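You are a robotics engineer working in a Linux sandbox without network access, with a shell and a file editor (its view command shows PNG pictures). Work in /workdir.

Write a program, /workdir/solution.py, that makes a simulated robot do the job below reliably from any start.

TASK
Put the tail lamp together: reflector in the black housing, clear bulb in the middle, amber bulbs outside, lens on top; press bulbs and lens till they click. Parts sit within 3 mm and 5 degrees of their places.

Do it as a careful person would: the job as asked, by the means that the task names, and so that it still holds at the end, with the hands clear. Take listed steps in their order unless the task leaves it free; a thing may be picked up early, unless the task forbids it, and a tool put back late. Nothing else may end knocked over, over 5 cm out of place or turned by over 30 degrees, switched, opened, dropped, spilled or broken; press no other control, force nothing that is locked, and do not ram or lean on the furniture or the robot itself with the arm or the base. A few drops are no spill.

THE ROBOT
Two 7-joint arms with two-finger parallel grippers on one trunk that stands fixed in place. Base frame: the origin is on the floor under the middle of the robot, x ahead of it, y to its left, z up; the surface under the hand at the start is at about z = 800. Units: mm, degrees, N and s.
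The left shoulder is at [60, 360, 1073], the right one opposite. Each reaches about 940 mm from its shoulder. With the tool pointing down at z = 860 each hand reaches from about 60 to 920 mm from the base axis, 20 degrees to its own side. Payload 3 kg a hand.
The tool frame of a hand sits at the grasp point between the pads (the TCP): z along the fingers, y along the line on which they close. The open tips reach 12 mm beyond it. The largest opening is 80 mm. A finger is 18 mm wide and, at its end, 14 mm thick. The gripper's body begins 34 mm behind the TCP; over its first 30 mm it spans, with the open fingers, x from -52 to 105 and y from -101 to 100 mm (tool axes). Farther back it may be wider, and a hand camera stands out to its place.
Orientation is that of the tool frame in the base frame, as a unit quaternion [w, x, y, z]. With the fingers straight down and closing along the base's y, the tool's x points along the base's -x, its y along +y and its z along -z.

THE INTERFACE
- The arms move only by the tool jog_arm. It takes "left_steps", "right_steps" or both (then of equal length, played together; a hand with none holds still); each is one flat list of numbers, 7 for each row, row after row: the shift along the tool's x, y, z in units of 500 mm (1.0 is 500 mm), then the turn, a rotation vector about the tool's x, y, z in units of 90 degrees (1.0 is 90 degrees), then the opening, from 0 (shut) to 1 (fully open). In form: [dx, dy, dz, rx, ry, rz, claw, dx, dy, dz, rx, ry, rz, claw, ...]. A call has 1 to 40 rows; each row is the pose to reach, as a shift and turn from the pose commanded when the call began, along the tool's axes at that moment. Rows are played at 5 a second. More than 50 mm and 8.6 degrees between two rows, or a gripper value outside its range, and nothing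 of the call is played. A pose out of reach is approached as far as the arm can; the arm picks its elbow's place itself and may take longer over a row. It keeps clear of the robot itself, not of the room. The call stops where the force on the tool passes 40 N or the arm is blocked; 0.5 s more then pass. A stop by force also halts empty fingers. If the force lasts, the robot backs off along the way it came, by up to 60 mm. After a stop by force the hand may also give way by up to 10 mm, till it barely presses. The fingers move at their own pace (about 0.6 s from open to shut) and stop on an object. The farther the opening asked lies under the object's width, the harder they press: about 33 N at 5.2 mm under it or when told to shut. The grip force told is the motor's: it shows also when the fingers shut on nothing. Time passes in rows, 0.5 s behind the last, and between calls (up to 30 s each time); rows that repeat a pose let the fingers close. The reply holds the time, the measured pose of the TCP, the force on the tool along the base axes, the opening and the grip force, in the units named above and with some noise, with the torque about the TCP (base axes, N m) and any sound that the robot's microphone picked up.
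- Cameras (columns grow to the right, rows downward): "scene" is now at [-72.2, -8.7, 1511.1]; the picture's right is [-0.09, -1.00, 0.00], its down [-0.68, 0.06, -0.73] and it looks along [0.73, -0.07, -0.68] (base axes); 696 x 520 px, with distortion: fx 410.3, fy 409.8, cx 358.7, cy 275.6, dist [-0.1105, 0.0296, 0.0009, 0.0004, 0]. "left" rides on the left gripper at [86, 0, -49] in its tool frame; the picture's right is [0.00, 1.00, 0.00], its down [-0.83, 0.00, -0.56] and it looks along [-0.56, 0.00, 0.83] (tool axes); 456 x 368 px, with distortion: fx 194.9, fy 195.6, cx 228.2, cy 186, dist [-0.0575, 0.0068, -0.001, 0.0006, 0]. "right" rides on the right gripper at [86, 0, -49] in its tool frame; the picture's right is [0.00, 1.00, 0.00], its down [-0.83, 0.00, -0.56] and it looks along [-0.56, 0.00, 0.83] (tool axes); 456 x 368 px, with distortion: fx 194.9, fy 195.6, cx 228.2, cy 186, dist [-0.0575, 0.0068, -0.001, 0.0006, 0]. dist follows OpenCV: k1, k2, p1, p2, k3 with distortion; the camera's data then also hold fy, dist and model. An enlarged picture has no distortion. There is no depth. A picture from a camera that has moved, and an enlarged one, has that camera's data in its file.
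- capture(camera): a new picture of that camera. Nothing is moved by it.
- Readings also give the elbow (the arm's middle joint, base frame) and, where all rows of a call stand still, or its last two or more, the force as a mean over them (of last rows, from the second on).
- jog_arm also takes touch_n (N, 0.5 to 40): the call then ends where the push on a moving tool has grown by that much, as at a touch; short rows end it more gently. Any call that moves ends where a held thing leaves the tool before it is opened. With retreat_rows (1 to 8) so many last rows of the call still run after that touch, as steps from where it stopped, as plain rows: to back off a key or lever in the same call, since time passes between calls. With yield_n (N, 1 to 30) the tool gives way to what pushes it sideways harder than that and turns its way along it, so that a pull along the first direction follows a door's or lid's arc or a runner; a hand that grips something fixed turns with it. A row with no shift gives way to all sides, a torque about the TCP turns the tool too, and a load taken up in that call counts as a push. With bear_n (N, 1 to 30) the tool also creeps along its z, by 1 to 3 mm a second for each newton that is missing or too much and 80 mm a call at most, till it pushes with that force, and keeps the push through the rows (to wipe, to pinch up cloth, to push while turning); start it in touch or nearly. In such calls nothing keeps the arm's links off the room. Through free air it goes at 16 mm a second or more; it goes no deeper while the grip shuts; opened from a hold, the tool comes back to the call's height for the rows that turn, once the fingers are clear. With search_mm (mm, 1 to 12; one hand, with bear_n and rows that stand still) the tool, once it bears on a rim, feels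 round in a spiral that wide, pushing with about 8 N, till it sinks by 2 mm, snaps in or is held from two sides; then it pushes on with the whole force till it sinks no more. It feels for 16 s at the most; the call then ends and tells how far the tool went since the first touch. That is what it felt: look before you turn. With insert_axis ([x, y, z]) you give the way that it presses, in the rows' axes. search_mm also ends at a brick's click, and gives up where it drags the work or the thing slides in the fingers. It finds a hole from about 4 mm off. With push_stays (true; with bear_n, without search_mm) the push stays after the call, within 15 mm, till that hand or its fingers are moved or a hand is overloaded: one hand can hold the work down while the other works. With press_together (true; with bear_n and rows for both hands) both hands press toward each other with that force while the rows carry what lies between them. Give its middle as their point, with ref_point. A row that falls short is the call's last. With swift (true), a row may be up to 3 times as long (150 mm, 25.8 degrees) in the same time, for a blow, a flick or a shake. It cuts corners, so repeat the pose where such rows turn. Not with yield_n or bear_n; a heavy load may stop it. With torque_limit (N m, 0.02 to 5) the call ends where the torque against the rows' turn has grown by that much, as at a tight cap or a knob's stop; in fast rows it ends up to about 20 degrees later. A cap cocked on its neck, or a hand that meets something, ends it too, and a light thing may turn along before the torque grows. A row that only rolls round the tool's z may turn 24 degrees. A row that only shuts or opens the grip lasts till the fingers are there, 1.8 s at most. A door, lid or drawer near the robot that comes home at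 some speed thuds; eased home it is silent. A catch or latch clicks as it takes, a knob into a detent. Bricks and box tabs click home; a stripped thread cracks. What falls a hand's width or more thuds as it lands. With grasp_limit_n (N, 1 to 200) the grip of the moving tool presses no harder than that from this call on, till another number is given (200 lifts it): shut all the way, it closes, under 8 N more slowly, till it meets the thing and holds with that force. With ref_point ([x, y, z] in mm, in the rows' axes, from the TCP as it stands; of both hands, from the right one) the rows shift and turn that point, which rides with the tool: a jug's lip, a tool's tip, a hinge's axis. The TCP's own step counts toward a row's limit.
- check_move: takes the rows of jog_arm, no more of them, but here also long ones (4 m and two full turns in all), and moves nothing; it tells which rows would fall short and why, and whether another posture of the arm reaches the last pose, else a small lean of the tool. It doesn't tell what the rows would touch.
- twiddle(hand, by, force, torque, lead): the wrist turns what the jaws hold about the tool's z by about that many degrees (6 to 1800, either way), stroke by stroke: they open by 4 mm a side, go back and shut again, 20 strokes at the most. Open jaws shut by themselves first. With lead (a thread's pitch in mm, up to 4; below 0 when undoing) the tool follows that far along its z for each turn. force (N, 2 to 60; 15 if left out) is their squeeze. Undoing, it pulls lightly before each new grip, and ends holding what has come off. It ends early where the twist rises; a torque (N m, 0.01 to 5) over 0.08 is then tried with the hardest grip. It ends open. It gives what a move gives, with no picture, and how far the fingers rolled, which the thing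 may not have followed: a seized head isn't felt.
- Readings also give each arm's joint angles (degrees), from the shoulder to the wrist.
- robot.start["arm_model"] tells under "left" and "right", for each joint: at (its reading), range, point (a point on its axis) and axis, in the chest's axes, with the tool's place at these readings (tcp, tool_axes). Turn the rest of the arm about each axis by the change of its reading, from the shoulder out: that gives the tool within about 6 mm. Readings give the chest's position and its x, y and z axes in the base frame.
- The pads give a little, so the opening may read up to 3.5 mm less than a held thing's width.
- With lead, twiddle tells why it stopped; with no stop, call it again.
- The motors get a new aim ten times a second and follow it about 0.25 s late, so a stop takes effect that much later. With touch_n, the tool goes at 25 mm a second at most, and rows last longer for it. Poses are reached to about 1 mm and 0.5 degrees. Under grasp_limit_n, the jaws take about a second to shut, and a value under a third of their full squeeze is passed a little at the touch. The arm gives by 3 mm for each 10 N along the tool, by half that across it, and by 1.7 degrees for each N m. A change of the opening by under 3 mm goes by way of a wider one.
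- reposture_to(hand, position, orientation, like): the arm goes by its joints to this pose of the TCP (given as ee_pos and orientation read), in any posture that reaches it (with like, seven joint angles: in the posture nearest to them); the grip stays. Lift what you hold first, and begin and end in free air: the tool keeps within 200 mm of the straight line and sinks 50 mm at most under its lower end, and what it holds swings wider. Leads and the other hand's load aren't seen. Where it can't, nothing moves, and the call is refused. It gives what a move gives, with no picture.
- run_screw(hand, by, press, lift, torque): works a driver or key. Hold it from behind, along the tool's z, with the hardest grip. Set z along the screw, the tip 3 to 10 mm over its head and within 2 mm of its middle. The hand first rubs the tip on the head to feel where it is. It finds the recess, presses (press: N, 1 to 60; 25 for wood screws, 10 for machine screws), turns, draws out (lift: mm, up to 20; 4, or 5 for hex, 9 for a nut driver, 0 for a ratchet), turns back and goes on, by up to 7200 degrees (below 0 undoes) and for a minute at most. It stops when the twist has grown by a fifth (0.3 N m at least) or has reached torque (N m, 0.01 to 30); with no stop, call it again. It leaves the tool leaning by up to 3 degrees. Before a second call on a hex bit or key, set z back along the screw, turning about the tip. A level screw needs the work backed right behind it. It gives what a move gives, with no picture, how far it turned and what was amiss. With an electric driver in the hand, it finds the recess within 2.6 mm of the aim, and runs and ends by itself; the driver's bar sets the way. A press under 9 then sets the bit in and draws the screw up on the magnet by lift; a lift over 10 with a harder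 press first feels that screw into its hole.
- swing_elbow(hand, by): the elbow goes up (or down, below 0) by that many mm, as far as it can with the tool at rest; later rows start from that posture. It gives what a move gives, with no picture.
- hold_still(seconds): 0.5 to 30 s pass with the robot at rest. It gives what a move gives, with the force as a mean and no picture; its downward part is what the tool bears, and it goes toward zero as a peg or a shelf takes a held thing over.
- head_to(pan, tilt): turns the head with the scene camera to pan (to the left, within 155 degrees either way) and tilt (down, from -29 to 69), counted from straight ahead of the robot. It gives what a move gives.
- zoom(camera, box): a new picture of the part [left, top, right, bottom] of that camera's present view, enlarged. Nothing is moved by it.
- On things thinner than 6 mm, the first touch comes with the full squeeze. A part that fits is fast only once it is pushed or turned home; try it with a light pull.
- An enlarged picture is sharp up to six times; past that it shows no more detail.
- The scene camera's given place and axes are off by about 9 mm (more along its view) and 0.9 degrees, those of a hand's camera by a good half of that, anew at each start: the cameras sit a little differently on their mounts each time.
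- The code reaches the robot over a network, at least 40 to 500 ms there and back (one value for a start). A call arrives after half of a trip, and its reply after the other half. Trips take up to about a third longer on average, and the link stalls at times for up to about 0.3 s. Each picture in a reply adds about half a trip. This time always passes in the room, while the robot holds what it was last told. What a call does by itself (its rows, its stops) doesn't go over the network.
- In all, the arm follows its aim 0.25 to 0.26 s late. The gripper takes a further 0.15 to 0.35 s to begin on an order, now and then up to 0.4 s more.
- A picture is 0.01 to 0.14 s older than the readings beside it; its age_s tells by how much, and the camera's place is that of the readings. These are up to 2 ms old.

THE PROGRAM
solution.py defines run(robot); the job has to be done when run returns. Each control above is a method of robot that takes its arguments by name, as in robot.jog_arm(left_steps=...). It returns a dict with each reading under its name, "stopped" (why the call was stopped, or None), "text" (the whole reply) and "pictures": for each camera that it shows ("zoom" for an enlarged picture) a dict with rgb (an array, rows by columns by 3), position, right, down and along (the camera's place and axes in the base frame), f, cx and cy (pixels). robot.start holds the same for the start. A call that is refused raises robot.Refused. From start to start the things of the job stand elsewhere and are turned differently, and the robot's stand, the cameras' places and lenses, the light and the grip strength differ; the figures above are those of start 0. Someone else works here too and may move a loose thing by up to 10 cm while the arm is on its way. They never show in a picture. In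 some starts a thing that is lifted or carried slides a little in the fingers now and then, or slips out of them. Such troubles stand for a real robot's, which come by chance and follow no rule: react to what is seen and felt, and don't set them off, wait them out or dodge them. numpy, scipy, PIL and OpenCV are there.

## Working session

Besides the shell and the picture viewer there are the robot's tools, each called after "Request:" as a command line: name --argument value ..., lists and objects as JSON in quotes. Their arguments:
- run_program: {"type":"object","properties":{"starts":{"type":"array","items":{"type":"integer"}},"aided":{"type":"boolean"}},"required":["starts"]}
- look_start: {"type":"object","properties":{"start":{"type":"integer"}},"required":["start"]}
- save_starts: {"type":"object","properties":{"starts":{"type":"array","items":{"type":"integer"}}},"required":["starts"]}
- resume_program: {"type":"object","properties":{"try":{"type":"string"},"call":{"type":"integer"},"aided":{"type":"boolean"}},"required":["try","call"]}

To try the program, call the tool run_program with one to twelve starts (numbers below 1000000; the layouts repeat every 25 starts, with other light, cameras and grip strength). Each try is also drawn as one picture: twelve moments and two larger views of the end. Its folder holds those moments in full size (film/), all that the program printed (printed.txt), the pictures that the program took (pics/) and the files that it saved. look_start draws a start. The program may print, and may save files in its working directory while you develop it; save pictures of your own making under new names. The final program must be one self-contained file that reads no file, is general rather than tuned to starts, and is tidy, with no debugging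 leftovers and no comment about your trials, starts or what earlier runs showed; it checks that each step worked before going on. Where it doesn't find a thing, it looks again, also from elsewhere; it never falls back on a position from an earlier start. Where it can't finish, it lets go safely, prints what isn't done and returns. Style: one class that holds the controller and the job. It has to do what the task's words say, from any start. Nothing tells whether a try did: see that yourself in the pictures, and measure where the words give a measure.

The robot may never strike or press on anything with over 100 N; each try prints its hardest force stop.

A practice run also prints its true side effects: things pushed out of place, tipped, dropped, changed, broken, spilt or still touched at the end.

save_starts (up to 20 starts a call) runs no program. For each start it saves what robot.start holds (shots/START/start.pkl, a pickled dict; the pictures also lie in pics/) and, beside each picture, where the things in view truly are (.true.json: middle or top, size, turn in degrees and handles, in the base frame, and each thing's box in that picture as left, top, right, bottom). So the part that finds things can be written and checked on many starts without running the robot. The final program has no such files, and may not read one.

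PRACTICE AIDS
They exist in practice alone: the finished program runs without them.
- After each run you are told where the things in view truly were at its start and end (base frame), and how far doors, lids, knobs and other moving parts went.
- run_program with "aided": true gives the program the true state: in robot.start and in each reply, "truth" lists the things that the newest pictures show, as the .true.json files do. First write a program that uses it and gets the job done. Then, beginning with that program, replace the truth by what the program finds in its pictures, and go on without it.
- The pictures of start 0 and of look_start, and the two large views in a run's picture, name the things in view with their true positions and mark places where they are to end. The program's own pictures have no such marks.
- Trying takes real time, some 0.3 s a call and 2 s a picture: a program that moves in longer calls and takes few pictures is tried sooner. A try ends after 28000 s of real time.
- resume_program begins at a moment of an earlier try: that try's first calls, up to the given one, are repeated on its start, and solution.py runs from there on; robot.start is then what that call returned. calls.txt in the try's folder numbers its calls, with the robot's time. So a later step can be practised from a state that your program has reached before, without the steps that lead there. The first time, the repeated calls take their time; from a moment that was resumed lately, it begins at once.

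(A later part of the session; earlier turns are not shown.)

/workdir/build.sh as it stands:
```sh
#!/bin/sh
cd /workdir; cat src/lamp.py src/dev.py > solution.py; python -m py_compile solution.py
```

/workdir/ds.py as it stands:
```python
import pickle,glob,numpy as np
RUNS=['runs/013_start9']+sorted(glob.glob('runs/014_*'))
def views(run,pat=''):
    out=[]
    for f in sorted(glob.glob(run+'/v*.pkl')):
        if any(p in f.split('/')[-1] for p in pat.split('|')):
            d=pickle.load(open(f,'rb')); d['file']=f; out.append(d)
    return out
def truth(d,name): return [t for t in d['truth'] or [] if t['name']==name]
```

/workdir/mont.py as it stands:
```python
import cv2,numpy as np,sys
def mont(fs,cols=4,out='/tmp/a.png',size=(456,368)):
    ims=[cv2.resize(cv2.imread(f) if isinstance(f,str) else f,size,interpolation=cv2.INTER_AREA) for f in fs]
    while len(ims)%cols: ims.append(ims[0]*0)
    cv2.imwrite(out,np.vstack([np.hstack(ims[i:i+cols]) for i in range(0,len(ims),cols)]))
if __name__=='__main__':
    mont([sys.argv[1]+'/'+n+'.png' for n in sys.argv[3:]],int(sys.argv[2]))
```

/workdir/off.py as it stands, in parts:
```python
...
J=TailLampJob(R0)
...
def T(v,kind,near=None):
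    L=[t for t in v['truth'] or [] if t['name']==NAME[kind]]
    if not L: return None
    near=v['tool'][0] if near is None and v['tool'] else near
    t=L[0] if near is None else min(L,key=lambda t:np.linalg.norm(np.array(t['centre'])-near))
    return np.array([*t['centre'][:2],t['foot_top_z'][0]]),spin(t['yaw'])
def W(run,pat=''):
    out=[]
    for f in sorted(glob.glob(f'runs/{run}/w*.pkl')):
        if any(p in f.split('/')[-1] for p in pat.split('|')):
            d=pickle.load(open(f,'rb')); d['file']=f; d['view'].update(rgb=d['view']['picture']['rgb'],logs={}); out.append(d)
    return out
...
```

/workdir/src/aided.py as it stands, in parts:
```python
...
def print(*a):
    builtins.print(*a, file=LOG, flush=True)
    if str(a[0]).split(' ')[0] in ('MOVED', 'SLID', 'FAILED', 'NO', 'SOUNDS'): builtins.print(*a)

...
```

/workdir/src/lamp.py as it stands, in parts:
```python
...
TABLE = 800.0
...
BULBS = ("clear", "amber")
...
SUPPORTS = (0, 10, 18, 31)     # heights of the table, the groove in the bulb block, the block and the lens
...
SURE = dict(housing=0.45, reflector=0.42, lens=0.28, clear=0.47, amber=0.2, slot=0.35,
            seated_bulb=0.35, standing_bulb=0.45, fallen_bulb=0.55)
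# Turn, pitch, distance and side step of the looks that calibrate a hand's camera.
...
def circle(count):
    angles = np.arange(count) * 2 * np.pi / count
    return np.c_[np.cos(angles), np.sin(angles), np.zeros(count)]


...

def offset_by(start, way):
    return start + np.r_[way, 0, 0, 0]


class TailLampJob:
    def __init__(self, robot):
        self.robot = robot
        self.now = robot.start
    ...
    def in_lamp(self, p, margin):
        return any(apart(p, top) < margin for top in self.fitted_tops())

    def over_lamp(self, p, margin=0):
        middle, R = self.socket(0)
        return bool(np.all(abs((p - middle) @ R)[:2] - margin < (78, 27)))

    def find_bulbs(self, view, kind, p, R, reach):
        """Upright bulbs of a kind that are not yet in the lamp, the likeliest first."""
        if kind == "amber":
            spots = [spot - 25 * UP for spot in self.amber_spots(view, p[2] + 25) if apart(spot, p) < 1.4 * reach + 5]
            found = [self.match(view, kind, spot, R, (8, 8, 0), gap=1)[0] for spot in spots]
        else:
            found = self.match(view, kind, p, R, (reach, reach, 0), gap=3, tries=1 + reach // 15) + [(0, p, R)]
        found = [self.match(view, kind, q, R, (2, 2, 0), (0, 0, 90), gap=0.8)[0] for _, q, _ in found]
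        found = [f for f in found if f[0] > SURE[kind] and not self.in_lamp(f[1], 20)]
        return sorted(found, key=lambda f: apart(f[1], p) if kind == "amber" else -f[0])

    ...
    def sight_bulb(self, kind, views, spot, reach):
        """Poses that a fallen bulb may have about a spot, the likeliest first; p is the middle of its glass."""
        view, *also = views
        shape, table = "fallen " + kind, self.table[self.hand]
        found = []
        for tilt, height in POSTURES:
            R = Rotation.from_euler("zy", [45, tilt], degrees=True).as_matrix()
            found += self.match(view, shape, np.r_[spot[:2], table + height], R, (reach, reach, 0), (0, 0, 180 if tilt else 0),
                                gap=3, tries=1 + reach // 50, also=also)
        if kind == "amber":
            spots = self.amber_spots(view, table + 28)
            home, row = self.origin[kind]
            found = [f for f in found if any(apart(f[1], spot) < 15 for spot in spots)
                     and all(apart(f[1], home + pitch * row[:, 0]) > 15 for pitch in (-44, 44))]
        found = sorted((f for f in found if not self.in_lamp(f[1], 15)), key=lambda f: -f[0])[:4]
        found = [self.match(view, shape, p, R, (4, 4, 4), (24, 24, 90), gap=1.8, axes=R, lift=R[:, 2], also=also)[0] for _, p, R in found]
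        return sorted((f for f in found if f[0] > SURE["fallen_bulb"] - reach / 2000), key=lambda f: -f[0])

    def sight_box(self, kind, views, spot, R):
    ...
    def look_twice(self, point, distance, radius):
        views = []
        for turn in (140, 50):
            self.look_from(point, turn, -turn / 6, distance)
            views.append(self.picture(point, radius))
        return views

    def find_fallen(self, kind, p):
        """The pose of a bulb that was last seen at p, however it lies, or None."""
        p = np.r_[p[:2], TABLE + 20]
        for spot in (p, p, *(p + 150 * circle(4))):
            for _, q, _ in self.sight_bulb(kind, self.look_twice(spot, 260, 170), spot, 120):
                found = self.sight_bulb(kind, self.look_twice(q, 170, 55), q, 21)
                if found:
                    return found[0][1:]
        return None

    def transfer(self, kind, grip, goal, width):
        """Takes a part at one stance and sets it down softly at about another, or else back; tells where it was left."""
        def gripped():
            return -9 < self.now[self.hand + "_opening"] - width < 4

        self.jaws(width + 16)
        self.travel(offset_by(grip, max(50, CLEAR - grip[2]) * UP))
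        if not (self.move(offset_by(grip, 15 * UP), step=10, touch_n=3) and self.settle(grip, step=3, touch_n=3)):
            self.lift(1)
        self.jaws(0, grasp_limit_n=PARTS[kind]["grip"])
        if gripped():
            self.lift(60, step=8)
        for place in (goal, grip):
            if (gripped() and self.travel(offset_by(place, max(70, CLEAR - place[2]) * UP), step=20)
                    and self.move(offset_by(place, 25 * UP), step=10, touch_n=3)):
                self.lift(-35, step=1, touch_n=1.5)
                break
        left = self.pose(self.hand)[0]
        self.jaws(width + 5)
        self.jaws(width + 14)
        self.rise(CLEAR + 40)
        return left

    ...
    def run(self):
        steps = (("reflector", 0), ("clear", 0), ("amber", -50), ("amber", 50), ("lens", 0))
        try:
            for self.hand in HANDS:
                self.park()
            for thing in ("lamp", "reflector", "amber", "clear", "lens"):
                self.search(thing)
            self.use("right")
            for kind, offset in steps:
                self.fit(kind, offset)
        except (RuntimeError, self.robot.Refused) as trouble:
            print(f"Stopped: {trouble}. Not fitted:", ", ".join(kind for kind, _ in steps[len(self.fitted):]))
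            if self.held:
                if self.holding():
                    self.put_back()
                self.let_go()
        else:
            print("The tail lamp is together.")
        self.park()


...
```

```bash
cd /workdir && grep -A14 "^> transfer" runs/037_start244/log.txt | cut -c1-190 | sed -n 16,64p; cat > t32.py <<'E'
from off import *
SURE['fallen_bulb']=0.3
for run in ('037_start248','034_start244'):
  D=W(run,'find_fallen')
  for a,b in list(zip(D[::2],D[1::2]))[:7]:
    J.known=a['known']; J.fitted=a['fitted']; J.table=a['table']; J.hand=a['hand']
    t=T(a,'clear'); 
    if t is None: continue
    v=a['view']; far=np.linalg.norm(v['eye']-t[0])>230
    c=v['eye']+v['axes'][:,2]*(260 if far else 170)
    F=J.sight_bulb('clear',[a['view'],b['view']],c,120 if far else 21)
    print(a['file'][5:23],'far' if far else 'near',c.round(),t[0],[(round(s,2),p.round()) for s,p,R in F])
E
python t32.py
```

```text
--
> transfer (clear [644.66  69.02 817.7   31.39   0.     0.  ] [631.47 -50.67 855.17 162.92 -90.     0.  ] 20)
    226.8 r  [643.2, -139.1, 973.8] F [-0.4, 0.4, 0.6] M [0.0, -0.02, -0.01] op 36.3 0.0 q47 104.0 -58.0   
    229.2 r  [642.3, 66.8, 899.1] F [0.2, 0.5, -0.1] M [-0.02, 0.03, 0.03] op 36.3 0.1 q47 82.9 2.5   
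    232.7 r {'touch_n': 3} [645.4, 68.5, 834.2] F [0.4, -0.2, 0.0] M [0.01, 0.01, 0.01] op 36.3 0.0 q47 82.2 2.7   
    234.4 r {'touch_n': 3} [646.4, 69.4, 818.6] F [-1.0, 0.6, 0.4] M [-0.02, -0.01, -0.01] op 36.3 0.1 q47 81.4 2.7   
    235.4 r {'touch_n': 3} [644.9, 69.1, 818.3] F [0.1, -0.2, -0.3] M [0.01, -0.02, 0.02] op 36.3 0.1 q47 81.8 2.7   
    237.8 r {'grasp_limit_n': 15} [644.7, 69.1, 817.9] F [0.6, -0.1, 0.4] M [-0.02, 0.01, -0.01] op 0.0 30.3 q47 81.4 3.5   
    239.2 r  [644.7, 69.1, 818.0] F [-0.2, 0.2, 0.1] M [0.03, 0.0, 0.0] op 25.0 0.1 q47 81.4 3.5   
    240.2 r  [644.7, 69.1, 817.9] F [0.4, 0.4, -0.2] M [0.02, -0.03, 0.0] op 34.0 0.1 q47 81.4 3.5   
    242.8 r  [645.4, 69.5, 940.9] F [-0.3, 0.2, 0.4] M [0.0, -0.03, -0.02] op 34.0 0.0 q47 80.3 4.0   
< transfer [644.7  69.1 817.9]
> stands (clear [650.44  67.34 817.9 ] 31)
    247.6 r  [623.8, 69.5, 941.8] F [0.2, 0.2, -0.4] M [0.03, -0.02, 0.01] op 34.0 0.1 q47 101.2 -111.4   
    pic 38 recover_bulb:clear_stands:clear
      match clear (4, 4, 0) (0.11 [650.21  64.49 831.17] yaw-74.6) tilt0.0 []
--
> transfer (clear [624.78 138.37 817.13  72.39   0.     0.  ] [642.54  69.84 822.17 126.43   0.     0.  ] 41)
    282.9 r  [626.5, 142.0, 902.5] F [-0.5, 1.2, -0.5] M [-0.02, -0.01, 0.02] op 56.9 0.1 q47 59.4 -44.1   
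    284.3 r  [625.0, 138.1, 900.6] F [-0.1, 0.2, -0.8] M [-0.02, 0.02, -0.03] op 56.9 0.2 q47 71.7 -29.2   
    287.8 r {'touch_n': 3} [624.2, 139.0, 832.2] F [0.3, -0.6, -0.9] M [-0.01, 0.0, 0.01] op 56.9 0.0 q47 71.5 -28.4   
    289.6 r {'touch_n': 3} [623.7, 139.5, 816.0] F [0.3, 0.0, 0.5] M [0.0, -0.03, 0.01] op 56.9 0.1 q47 71.2 -28.3   
    290.6 r {'touch_n': 3} [625.2, 138.4, 816.8] F [-0.8, -0.1, -0.3] M [0.0, -0.01, -0.02] op 56.9 0.0 q47 70.4 -28.2   
    292.4 r {'grasp_limit_n': 15} [625.2, 138.5, 816.8] F [0.1, 0.4, -0.5] M [-0.01, -0.03, 0.01] op 40.6 13.6 q47 70.4 -28.2   
    294.8 r  [625.0, 138.5, 877.8] F [-0.1, 0.6, 0.5] M [0.03, -0.02, -0.01] op 40.6 14.3 q47 71.2 -28.3   
    296.0 r  [625.0, 138.3, 900.6] F [-0.2, 0.3, -0.3] M [0.0, 0.0, -0.04] op 40.6 14.0 q47 70.9 -28.3   
    298.4 r  [643.5, 69.4, 900.9] F [-0.7, -0.4, 0.1] M [-0.01, -0.03, 0.0] op 40.5 14.3 q47 81.6 -84.3   
    301.3 r {'touch_n': 3} [642.2, 70.4, 846.8] F [0.9, 0.3, 0.0] M [0.0, 0.0, 0.02] op 40.5 13.9 q47 82.8 -83.9   
    305.7 r {'touch_n': 1.5} [642.1, 70.6, 829.2] F [-0.2, 0.0, -0.5] M [0.02, 0.02, 0.03] op 40.5 13.6 q47 82.4 -83.7   
    309.1 r {'touch_n': 1.5} [642.5, 70.1, 816.3] F [0.0, 0.0, 0.0] M [0.0, -0.02, 0.0] op 40.5 13.8 q47 82.1 -83.6 stopped in row 14 (right hand): the forc  
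    311.1 r  [642.5, 70.1, 816.2] F [-0.2, -0.5, 0.0] M [-0.01, -0.01, 0.0] op 47.0 0.0 q47 82.1 -83.7   
    312.0 r  [642.5, 70.1, 816.2] F [0.5, -0.7, 0.3] M [-0.02, -0.01, -0.03] op 55.1 0.1 q47 82.1 -83.7   
--
> transfer (clear [644.03  71.31 818.19 219.57   0.     0.  ] [631.85 -50.89 855.17 162.89 -90.     0.  ] 20)
    356.6 r  [639.5, -143.9, 975.3] F [0.7, -0.2, 0.2] M [0.03, -0.01, -0.03] op 35.9 0.1 q47 105.1 -57.0   
    361.0 r  [644.9, 74.0, 899.1] F [0.1, 0.1, 0.9] M [0.01, 0.01, 0.0] op 35.9 0.0 q47 79.7 -171.3   
    364.4 r {'touch_n': 3} [644.4, 70.7, 833.3] F [0.1, 0.0, 0.3] M [0.0, 0.01, 0.01] op 35.9 0.1 q47 80.5 -170.7   
    366.2 r {'touch_n': 3} [644.8, 70.4, 818.7] F [0.2, -0.3, 0.4] M [-0.04, 0.01, 0.02] op 35.9 0.0 q47 80.6 -170.4   
    367.2 r {'touch_n': 3} [644.9, 71.4, 817.8] F [-0.9, 1.0, -0.1] M [0.01, 0.0, -0.01] op 35.9 0.2 q47 80.3 -170.4   
    368.1 r {'touch_n': 3} [643.9, 71.5, 818.2] F [-0.1, -0.6, 0.1] M [0.01, 0.0, 0.0] op 35.9 0.0 q47 80.6 -170.3   
    370.1 r {'grasp_limit_n': 15} [643.9, 71.5, 818.2] F [0.0, 0.3, -0.6] M [-0.01, -0.02, 0.03] op 19.2 15.5 q47 80.6 -170.3   
    372.5 r  [643.8, 72.1, 878.6] F [-0.1, 0.1, 0.2] M [-0.03, 0.01, -0.01] op 19.2 15.6 q47 81.2 -171.1   
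    373.7 r  [643.7, 71.6, 901.3] F [0.0, -0.1, -0.2] M [-0.03, 0.0, 0.02] op 19.2 15.6 q47 81.0 -171.4   
    377.9 r  [631.3, -50.5, 926.3] F [0.4, 0.2, -1.0] M [0.01, -0.02, 0.0] op 19.2 15.8 q47 123.8 -45.6   
    380.6 r {'touch_n': 3} [632.6, -51.8, 879.5] F [-0.2, -0.2, 0.3] M [0.02, -0.01, 0.03] op 19.2 15.3 q47 119.4 -33.1   
    384.9 r {'touch_n': 1.5} [632.7, -50.9, 860.9] F [-0.2, 0.1, 0.0] M [0.0, 0.04, 0.02] op 19.2 15.2 q47 114.9 -18.4   
    387.7 r {'touch_n': 1.5} [631.6, -50.9, 853.5] F [0.4, 0.3, 0.0] M [-0.02, -0.01, -0.01] op 19.2 15.5 q47 114.5 -18.0 stopped in row 11 (right hand): the forc  
    389.5 r  [631.6, -51.0, 853.4] F [0.4, 1.0, -0.6] M [-0.01, -0.01, 0.0] op 25.8 0.0 q47 114.5 -18.0   
--
037_start248/w037_ far [763. -36. 824.] [760. -29. 808.] [(0.56, array([767., -58., 838.])), (0.5, array([755., -27., 838.])), (0.49, array([793., -53., 832.])), (0.45, array([ 670., -124.,  852.]))]
037_start248/w039_ near [800. -62. 838.] [760. -29. 808.] [(0.42, array([799., -83., 860.])), (0.4, array([791., -61., 830.])), (0.4, array([784., -82., 808.])), (0.39, array([789., -49., 830.]))]
037_start248/w041_ far [786. -37. 826.] [760. -29. 807.] [(0.56, array([767., -58., 839.])), (0.56, array([754., -26., 839.])), (0.51, array([755., -36., 837.])), (0.45, array([760., -59., 828.]))]
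037_start248/w043_ near [762. -34. 845.] [760. -29. 807.] [(0.49, array([754., -30., 831.])), (0.49, array([755., -36., 836.])), (0.47, array([755., -30., 841.])), (0.41, array([759., -35., 859.]))]
037_start248/w045_ near [780.  12. 818.] [760. -29. 807.] [(0.47, array([770.,  29., 811.])), (0.43, array([783.,   2., 833.])), (0.41, array([774.,  37., 837.])), (0.39, array([774.,  36., 830.]))]
037_start248/w047_ near [762. -44. 840.] [760. -29. 807.] [(0.49, array([756., -36., 837.])), (0.47, array([752., -37., 824.])), (0.44, array([755., -31., 843.])), (0.42, array([763., -34., 857.]))]
037_start248/w049_ far [785. -37. 825.] [760. -29. 807.] [(0.55, array([767., -58., 840.])), (0.51, array([755., -35., 829.])), (0.49, array([756., -41., 830.])), (0.47, array([759., -59., 826.]))]
034_start244/w029_ far [ 756. -105.  835.] [ 753. -113.  807.] [(0.63, array([ 752., -113.,  829.])), (0.5, array([649., -83., 843.])), (0.49, array([ 871., -201.,  808.])), (0.46, array([ 757., -172.,  827.]))]
034_start244/w031_ near [ 751. -114.  843.] [ 753. -113.  807.] [(0.57, array([ 752., -114.,  830.])), (0.53, array([ 752., -114.,  833.])), (0.47, array([ 760., -127.,  837.])), (0.39, array([ 754., -123.,  829.]))]
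034_start244/w033_ far [643.  70. 834.] [644.  78. 797.] [(0.69, array([646.,  80., 809.])), (0.62, array([646.,  76., 821.])), (0.55, array([756., -39., 834.])), (0.49, array([753.,  29., 814.]))]
034_start244/w035_ near [646.  81. 824.] [644.  78. 797.] [(0.63, array([639.,  76., 808.])), (0.6, array([647.,  78., 821.])), (0.54, array([650.,  79., 820.])), (0.44, array([646.,  76., 830.]))]
034_start244/w037_ far [711.  37. 739.] [644.  78. 797.] [(0.49, array([751.,  29., 814.])), (0.47, array([754.,  39., 810.])), (0.44, array([728.,  36., 815.])), (0.37, array([728.,  34., 820.]))]
034_start244/w039_ far [642.  70. 832.] [644.  78. 797.] [(0.69, array([646.,  79., 811.])), (0.62, array([729.,  43., 822.])), (0.61, array([646.,  76., 821.])), (0.59, array([729.,  35., 814.]))]
034_start244/w041_ near [648.  79. 825.] [644.  78. 797.] [(0.74, array([646.,  79., 811.])), (0.59, array([647.,  78., 822.])), (0.53, array([650.,  79., 820.])), (0.44, array([646.,  76., 830.]))]
```

```bash
cd /workdir && python - <<'E'
s=open('src/lamp.py').read()
def rep(a,b,n=1):
    global s
    assert s.count(a)==n,(s.count(a),a)
    s=s.replace(a,b)
def between(a,b,new):
    global s
    i=s.index(a); j=s.index(b,i); s=s[:i]+new+s[j:]
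rep('seated_bulb=0.35, standing_bulb=0.45, fallen_bulb=0.55)','seated_bulb=0.35, standing_bulb=0.33, fallen_bulb=0.47, stray_bulb=0.6)')
rep('''        found = [f for f in found if f[0] > SURE[kind] and not self.in_lamp(f[1], 20)]
''','''        sure = min(SURE[kind], SURE["standing_bulb"]) if self.rest[kind] == SUPPORTS[-1] else SURE[kind]
        found = [f for f in found if f[0] > sure and not self.in_lamp(f[1], 20)]
''')
rep('''        return sorted((f for f in found if f[0] > SURE["fallen_bulb"] - reach / 2000), key=lambda f: -f[0])
''','''        found = [f for f in found if f[0] > SURE["fallen_bulb"] and (f[1][2] > table + 20 or not self.over_lamp(f[1]))]
        return sorted(found, key=lambda f: -f[0])
''')
between('    def find_fallen(','    def transfer(','''    def find_fallen(self, kind, p):
        """The pose of a bulb that was last seen at p, however it lies, or None."""
        p = np.r_[p[:2], TABLE + 20]
        for spot in (p, p, *(p + 150 * circle(4))):
            found = []
            for _, q, _ in self.sight_bulb(kind, self.look_twice(spot, 260, 170), spot, 120):
                if not any(f[0] > SURE["stray_bulb"] for f in found):
                    found += self.sight_bulb(kind, self.look_twice(q, 170, 55), q, 21)
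            # Other pale things lie on the bench, so away from the lamp a clear bulb has to show plainly.
            found = [f for f in found if f[0] > SURE["stray_bulb"] or kind == "amber" or self.over_lamp(f[1])]
            if found:
                return max(found, key=lambda f: f[0])[1:]
        return None

''')
open('src/lamp.py','w').write(s)
E
(cat src/lamp.py src/dev.py src/exp9.py; echo "DROPS={1,2,3}; PHASES=['travel','travel','hover','entry']") > solution.py && python -m py_compile solution.py
```

```text
(no output)
```

Request:
run_program --starts '[244,248,252,255]' --aided true

```text
start 244: the program ran to its end; ended at 641 s after 291 calls; force stops 0; side effects: none; picture: runs/038_start244/film.png
truly, at the start (base frame, mm): tail lamp housing middle [754.0, -105.0, 812.0], turned -102.0 degrees; lamp reflector middle [644.0, 70.0, 813.0], turned -76.0 degrees; amber bulb middle [752.0, 77.0, 830.0], turned -104.0 degrees; clear bulb middle [741.0, 34.0, 830.0], turned -104.0 degrees; amber bulb middle [763.0, 119.0, 830.0], turned -104.0 degrees; tail lamp lens middle [642.0, -114.0, 815.0], turned -86.0 degrees; new spark plug middle [890.0, -253.0, 810.0], turned -82.0 degrees; used spark plug middle [890.0, -201.0, 810.0], turned -102.0 degrees; battery pack latch middle [895.0, -450.0, 831.0], turned to -0.0 degrees (shut 0.0, open 14.0); blue rag middle [916.0, -342.0, 803.0], its own corners [[844.0, -286.0, 803.0], [864.0, -414.0, 803.0], [990.0, -398.0, 805.0], [971.0, -270.0, 804.0]], 100% lying open; bulb block middle [752.0, 77.0, 809.0], turned -104.0 degrees
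truly, at the end (base frame, mm): tail lamp housing middle [755.0, -105.0, 812.0], turned -102.0 degrees; lamp reflector middle [755.0, -105.0, 821.0], turned -102.0 degrees; amber bulb middle [752.0, 77.0, 830.0], turned -104.0 degrees; clear bulb middle [758.0, -104.0, 827.0], turned 149.0 degrees; amber bulb middle [763.0, 119.0, 830.0], turned -104.0 degrees; tail lamp lens middle [642.0, -114.0, 815.0], turned -86.0 degrees
truly, parts that move: battery pack latch turns from 0 (shut) to 14 (open) degrees: -0 at the start, -0 to -0 on the way, -0 at the end; spark plug tester button slides from 0 (shut) to 3 (open) mm: -0 at the start, -0 to -0 on the way, -0 at the end; vice jaw slides from 0 (shut) to 60 (open) mm: 36 at the start, 36 to 36 on the way, 36 at the end; vice handle turns from 0 (shut) to 5400 (open) degrees: 3240 at the start, 3240 to 3240 on the way, 3240 at the end; contact arm of the spark plug tester turns from 0 (shut) to 108 (open) degrees: 108 at the start, 108 to 108 on the way, 108 at the end
Stopped: the clear was not found. Not fitted: clear, amber, amber, lens
['DROP clear entry', 'found [ 749. -107.  828.] tilt 107 T([753.0, -103.0, 827.0], 90)', 'transfer clear p0 w20 moved 0', 'found [ 751. -107.  834.] tilt 69 T([753.0, -103.0, 827.0], 90)', 'transfer clear p0 w20 moved 1', 'found [ 752. -106.  832.] tilt 69 T([754.0, -103.0, 827.0], 90)', 'transfer clear p0 w20 moved 1', 'found [ 751. -106.  828.] tilt 93 T([753.0, -103.0, 827.0], 90)', 'transfer clear p0 w20 moved 0', 'found [ 755. -109.  833.] tilt 77 T([758.0, -105.0, 827.0], 90)', 'transfer clear p0 w20 moved 1', 'found [ 756. -107.  828.] tilt 89 T([758.0, -104.0, 827.0], 90)', 'transfer clear p0 w20 moved 0', 'found [ 756. -107.  832.] tilt 79 T([758.0, -104.0, 827.0], 90)',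 'transfer clear p0 w20 moved 1', 'found [ 756. -107.  832.] tilt 76 T([758.0, -104.0, 827.0], 90)', 'transfer clear p0 w20 moved 1', 'search clear', 'search lamp', 'search clear', 'search clear', 'search clear', 'search clear', 'search clear', 'search clear'] t=641 cpu=240 pics=90

start 248: the program ran to its end; ended at 947 s after 344 calls; force stops 0; side effects: none; picture: runs/038_start248/film.png
truly, at the start (base frame, mm): tail lamp housing middle [769.0, -21.0, 812.0], turned -80.0 degrees; lamp reflector middle [643.0, 105.0, 813.0], turned -113.0 degrees; amber bulb middle [772.0, 156.0, 830.0], turned -59.0 degrees; clear bulb middle [795.0, 118.0, 830.0], turned -59.0 degrees; amber bulb middle [749.0, 193.0, 830.0], turned -59.0 degrees; tail lamp lens middle [636.0, -131.0, 815.0], turned -97.0 degrees; new spark plug middle [890.0, -203.0, 810.0], turned -82.0 degrees; used spark plug middle [890.0, -151.0, 810.0], turned -102.0 degrees; blue rag middle [916.0, -292.0, 803.0], its own corners [[844.0, -236.0, 803.0], [864.0, -364.0, 803.0], [990.0, -348.0, 805.0], [971.0, -220.0, 804.0]], 100% lying open; long engine bolt middle [889.0, -10.0, 808.0], turned -80.0 degrees; battery pack latch middle [895.0, -400.0, 831.0], turned to -0.0 degrees (shut 0.0, open 14.0); wire brush middle [980.0, -100.0, 820.0], turned -87.0 degrees
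truly, at the end (base frame, mm): tail lamp housing middle [788.0, -31.0, 812.0], turned -85.0 degrees; lamp reflector middle [788.0, -30.0, 821.0], turned -85.0 degrees; amber bulb middle [772.0, 156.0, 830.0], turned -59.0 degrees; clear bulb middle [787.0, -16.0, 826.0], turned 95.0 degrees; amber bulb middle [749.0, 193.0, 830.0], turned -59.0 degrees; tail lamp lens middle [636.0, -131.0, 815.0], turned -97.0 degrees
truly, parts that move: battery pack latch turns from 0 (shut) to 14 (open) degrees: -0 at the start, -0 to -0 on the way, -0 at the end; spark plug tester button slides from 0 (shut) to 3 (open) mm: -0 at the start, -0 to -0 on the way, -0 at the end; vice jaw slides from 0 (shut) to 60 (open) mm: 36 at the start, 36 to 36 on the way, 36 at the end; vice handle turns from 0 (shut) to 5400 (open) degrees: 3240 at the start, 3240 to 3240 on the way, 3240 at the end; contact arm of the spark plug tester turns from 0 (shut) to 108 (open) degrees: 108 at the start, 108 to 108 on the way, 108 at the end
Stopped: the clear was not found. Not fitted: clear, amber, amber, lens
['feel reflector', 'DROP clear hover', 'found [770. -10. 826.] tilt 90 T([766.0, -7.0, 826.0], 90)', 'transfer clear p-10 w20 moved 1', 'found [772. -11. 827.] tilt 95 T([768.0, -8.0, 826.0], 90)', 'transfer clear p-10 w20 moved 0', 'found [784.  -1. 836.] tilt 56 T([774.0, -2.0, 826.0], 93)', 'transfer clear p-10 w20 moved 1', 'found [777. -23. 825.] tilt 85 T([776.0, -20.0, 827.0], 90)', 'transfer clear p-20 w20 moved 1', 'found [780. -20. 826.] tilt 98 T([776.0, -17.0, 826.0], 91)', 'transfer clear p-20 w20 moved 1', 'found [777. -21. 834.] tilt 40 T([778.0, -21.0, 826.0], 90)', 'transfer clear p10 w20 moved 0', 'found [792.  -4. 838.] tilt 97 T([785.0, -6.0, 826.0], 90)', 'transfer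 clear p-20 w20 moved 2', 'found [788. -15. 825.] tilt 90 T([785.0, -11.0, 826.0], 91)', 'transfer clear p-20 w20 moved 0', 'search clear', 'search lamp', 'search clear', 'search clear'] t=947 cpu=330 pics=114

start 252: the program ran to its end; ended at 1262 s after 532 calls; force stops 0; side effects: none; picture: runs/038_start252/film.png
truly, at the start (base frame, mm): tail lamp housing middle [752.0, -153.0, 812.0], turned -87.0 degrees; lamp reflector middle [605.0, 31.0, 813.0], turned -72.0 degrees; amber bulb middle [803.0, 66.0, 830.0], turned -94.0 degrees; clear bulb middle [801.0, 23.0, 830.0], turned -94.0 degrees; amber bulb middle [806.0, 110.0, 830.0], turned -94.0 degrees; tail lamp lens middle [671.0, -322.0, 815.0], turned 166.0 degrees
truly, at the end (base frame, mm): tail lamp housing middle [752.0, -153.0, 812.0], turned -87.0 degrees; lamp reflector middle [752.0, -153.0, 821.0], turned -87.0 degrees; amber bulb middle [755.0, -203.0, 829.0], turned -86.0 degrees; clear bulb middle [752.0, -153.0, 829.0], turned -87.0 degrees; amber bulb middle [749.0, -104.0, 829.0], turned 93.0 degrees; tail lamp lens middle [752.0, -153.0, 840.0], turned 93.0 degrees
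truly, parts that move: battery pack latch turns from 0 (shut) to 14 (open) degrees: -0 at the start, -0 to -0 on the way, -0 at the end; spark plug tester button slides from 0 (shut) to 3 (open) mm: -0 at the start, -0 to -0 on the way, -0 at the end; contact arm of the spark plug tester turns from 0 (shut) to 108 (open) degrees: 108 at the start, 108 to 108 on the way, 108 at the end; vice jaw slides from 0 (shut) to 60 (open) mm: 36 at the start, 36 to 36 on the way, 36 at the end; vice handle turns from 0 (shut) to 5400 (open) degrees: 3240 at the start, 3240 to 3240 on the way, 3240 at the end
The tail lamp is together.
['DROP clear entry', 'found [ 751. -142.  836.] tilt 43 T([752.0, -146.0, 831.0], 53)', 'transfer clear p0 w20 moved 223', 'found [605.  30. 811.] tilt 78 T([603.0, 27.0, 810.0], 90)', 'search lens', 'transfer clear p-90 w20 moved 335', 'stands True', 'search lamp', 'slid clear', 'DROP amber entry', 'found [ 740. -187.  838.] tilt 17 T([744.0, -192.0, 833.0], 46)', 'transfer amber p0 w20 moved 1', 'found [ 742. -189.  836.] tilt 97 T([744.0, -192.0, 833.0], 45)', 'transfer amber p0 w20 moved 259', 'found [705. -73. 813.] tilt 97 T([708.0, -71.0, 810.0], 90)', 'search lens', 'transfer amber p-90 w20 moved 2', 'stands False', 'found [705. -73. 812.] tilt 97 T([708.0, -71.0, 810.0], 90)', 'transfer amber p0 w41 moved 146', 'found [600.  31. 812.] tilt 86 T([604.0, 33.0, 810.0], 90)', 'search lens', 'transfer amber p-90 w20 moved 335', 'stands True', 'search lamp', 'DROP amber travel', 'found [737.  22. 813.] tilt 90 T([738.0, 20.0, 810.0], 90)', 'search lens', 'transfer amber p-90 w20 moved 354', 'REACH', 'stands False', 'REACH', 'REACH', 'REACH', 'REACH', 'found [ 622. -309.  857.] tilt 6 T([620.0, -309.0, 851.0], 0)', 'REACH', 'stands True', 'search lamp']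 t=1262 cpu=326 pics=148

start 255: the program ran to its end; ended at 671 s after 286 calls; force stops 0; side effects: none; picture: runs/038_start255/film.png
truly, at the start (base frame, mm): tail lamp housing middle [746.0, -209.0, 812.0], turned -87.0 degrees; lamp reflector middle [658.0, -98.0, 813.0], turned 92.0 degrees; amber bulb middle [779.0, -35.0, 830.0], turned -94.0 degrees; clear bulb middle [776.0, -79.0, 830.0], turned -94.0 degrees; amber bulb middle [783.0, 9.0, 830.0], turned -94.0 degrees; tail lamp lens middle [659.0, -407.0, 815.0], turned -103.0 degrees; bulb block middle [779.0, -35.0, 809.0], turned -94.0 degrees; long engine bolt middle [839.0, -210.0, 808.0], turned -80.0 degrees; used spark plug middle [840.0, -351.0, 810.0], turned -102.0 degrees; new spark plug middle [840.0, -403.0, 810.0], turned -82.0 degrees
truly, at the end (base frame, mm): tail lamp housing middle [749.0, -209.0, 812.0], turned -87.0 degrees; lamp reflector middle [750.0, -209.0, 821.0], turned 93.0 degrees; amber bulb middle [779.0, -35.0, 830.0], turned -94.0 degrees; clear bulb middle [752.0, -206.0, 827.0], turned -49.0 degrees; amber bulb middle [783.0, 9.0, 830.0], turned -94.0 degrees; tail lamp lens middle [659.0, -407.0, 815.0], turned -103.0 degrees
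truly, parts that move: vice jaw slides from 0 (shut) to 60 (open) mm: 36 at the start, 36 to 36 on the way, 36 at the end; vice handle turns from 0 (shut) to 5400 (open) degrees: 3240 at the start, 3240 to 3240 on the way, 3240 at the end; battery pack latch turns from 0 (shut) to 14 (open) degrees: -0 at the start, -0 to -0 on the way, -0 at the end; spark plug tester button slides from 0 (shut) to 3 (open) mm: -0 at the start, -0 to -0 on the way, -0 at the end; contact arm of the spark plug tester turns from 0 (shut) to 108 (open) degrees: 108 at the start, 108 to 108 on the way, 108 at the end
Stopped: the clear was not found. Not fitted: clear, amber, amber, lens
['search reflector', 'DROP clear entry', 'found [ 741. -205.  828.] tilt 118 T([744.0, -201.0, 827.0], 90)', 'transfer clear p0 w20 moved 1', 'found [ 742. -204.  828.] tilt 117 T([746.0, -202.0, 827.0], 90)', 'transfer clear p0 w20 moved 1', 'found [ 743. -205.  829.] tilt 56 T([746.0, -203.0, 827.0], 90)', 'transfer clear p0 w20 moved 0', 'found [ 744. -205.  830.] tilt 58 T([747.0, -203.0, 827.0], 90)', 'transfer clear p0 w20 moved 0', 'found [ 743. -207.  829.] tilt 119 T([748.0, -203.0, 827.0], 90)', 'transfer clear p0 w20 moved 0', 'found [ 742. -202.  827.] tilt 113 T([746.0, -199.0, 827.0], 90)', 'transfer clear p0 w20 moved 0', 'found [ 742. -202.  827.] tilt 113 T([746.0, -199.0, 827.0], 90)', 'transfer clear p0 w20 moved 1', 'found [ 743. -202.  828.] tilt 80 T([747.0, -199.0, 827.0], 90)', 'transfer clear p0 w20 moved 1', 'search clear', 'search lamp', 'search clear', 'search clear'] t=671 cpu=263 pics=94
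```

```bash
cd /workdir && python -m py_compile src/lamp.py && wc -l src/lamp.py && grep -n "RuntimeError" src/lamp.py && grep -c REACH runs/038_start252/printed.txt; grep -B6 -A3 "out of reach\|\['" runs/038_start252/log.txt | grep -v match | cut -c1-260 | head -40
```

```text
1035 src/lamp.py
527:        raise RuntimeError(f"the {thing} was not found")
554:        raise RuntimeError(f"the {self.hand} hand's camera could not be calibrated")
661:        raise RuntimeError(f"the {kind} part could not be picked")
1011:        raise RuntimeError(f"the {kind} part does not stay in the lamp")
1023:        except (RuntimeError, self.robot.Refused) as trouble:
1
    1109.0 l {'touch_n': 1.5} [607.0, -307.6, 855.1] F [0.4, 0.4, 1.0] M [0.02, -0.01, 0.02] op 18.4 14.6 q47 56.4 -41.3 stopped in row 11 (left hand): the force  
    1110.5 l  [607.0, -307.7, 855.0] F [0.1, 0.6, -0.7] M [0.02, 0.01, -0.01] op 24.7 0.1 q47 56.4 -41.3   
    1112.0 l  [607.0, -307.7, 855.1] F [-0.2, -0.3, -1.1] M [0.0, -0.01, 0.0] op 33.4 0.1 q47 56.4 -41.3   
    1114.2 l  [605.9, -307.1, 941.8] F [0.4, 0.0, 0.4] M [0.04, 0.0, 0.01] op 33.4 0.0 q47 65.5 -43.8   
< transfer [ 607.  -307.6  855.1]
> stands (amber [ 612.94 -308.45  855.1 ] 31)
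    1116.3 l  [595.2, -304.4, 941.6] F [-0.1, 0.5, 0.7] M [-0.03, 0.05, -0.02] op 33.4 0.1 q47 66.8 -89.0   ['row 6 (row 6: the arm would meet the other arm; short by 1.0 mm and 6.0 degrees)']
    pic 124 recover_bulb:amber_stands:amber
< stands False
> find_fallen (amber [ 607.  -307.6  855.1])
    1118.0 l  [595.4, -304.2, 941.3] F [0.1, -0.2, -0.2] M [0.0, 0.04, 0.0] op 33.4 0.0 q47 66.8 -89.0   ['row 1 (row 1: the arm would meet the other arm; short by 13.0 mm and 7.0 degrees)']
    pic 125 recover_bulb:amber_find_fallen:amber
    1119.6 l  [595.4, -304.2, 941.3] F [-1.1, -0.1, 0.3] M [-0.01, 0.01, 0.03] op 33.4 0.2 q47 66.8 -89.0   ['row 1 (row 1: the arm would meet the other arm; short by 5.0 mm and 7.0 degrees)']
    pic 126 recover_bulb:amber_find_fallen:amber
> sight_bulb (amber [ 607.  -307.6  820. ] 120)
--
< sight_bulb ((0.60 [ 622.25 -309.09  859.64] yaw15.0) (0.55 [ 622.87 -308.69  839.72] yaw22.4) (0.52 [ 622.19 -308.61  829.72] yaw-17.2))
    1130.4 l  [595.4, -304.2, 941.4] F [-0.2, 0.2, 0.3] M [-0.01, -0.02, 0.0] op 33.4 0.1 q47 66.8 -89.0   ['row 1 (row 1: the arm would meet the other arm; short by 1.0 mm and 7.0 degrees)']
    pic 127 recover_bulb:amber_find_fallen:amber
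    1132.2 l  [595.4, -304.2, 941.4] F [-0.3, 0.1, -0.2] M [0.02, -0.01, -0.03] op 33.4 0.0 q47 66.8 -89.0   ['row 1 (row 1: the arm would meet the other arm; short by 2.0 mm and 7.0 degrees)']
    pic 128 recover_bulb:amber_find_fallen:amber
> sight_bulb (amber [ 622.25 -309.09  859.64] 21)
--
< sight_bulb ((0.67 [ 621.97 -309.48  857.48] yaw99.5) (0.63 [ 622.77 -310.3   839.72] yaw41.2) (0.62 [ 622.21 -309.32  838.4 ] yaw-42.4) (0.58 [ 623.08 -310.23  829.72] yaw50.0))
< find_fallen ([ 621.97 -309.48  857.48] yaw99.5)
   TRUTH [([756.0, -203.0, 829.0], 0), ([620.0, -309.0, 851.0], 0)]
> stands (amber [ 621.97 -309.48  857.48] 31)
    1140.8 l  [595.4, -304.2, 941.4] F [0.0, 0.2, -0.4] M [0.05, -0.04, 0.0] op 33.4 0.1 q47 66.8 -89.0   ['row 1 (row 1: the arm would meet the other arm; short by 1.0 mm and 7.0 degrees)']
    pic 129 recover_bulb:amber_stands:amber
< stands True
```

```bash
cd /workdir && python - <<'E'
s=open('src/lamp.py').read()
def rep(a,b,n=1):
    global s
    assert s.count(a)==n,(s.count(a),a)
    s=s.replace(a,b)
rep('''def offset_by(start, way):
    return start + np.r_[way, 0, 0, 0]
''','''def offset_by(start, way):
    return start + np.r_[way, 0, 0, 0]


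def named(thing):
    return thing + " bulb" if thing in BULBS else thing
''')
rep('f"the {thing} was not found"','f"the {named(thing)} was not found"')
rep('f"the {kind} part could not be picked"','f"the {named(kind)} could not be picked"')
rep('f"the {kind} part does not stay in the lamp"','f"the {named(kind)} does not stay in the lamp"')
rep('", ".join(kind for kind, _ in steps[len(self.fitted):])','", ".join(named(kind) for kind, _ in steps[len(self.fitted):])')
open('src/lamp.py','w').write(s)
E
./build.sh; cp src/lamp.py src/lamp_v6.py; df -h /workdir | tail -1; du -sh runs
```

```text
/dev/vda        252G  8.0G   74G  10% /
6.5G	runs
```

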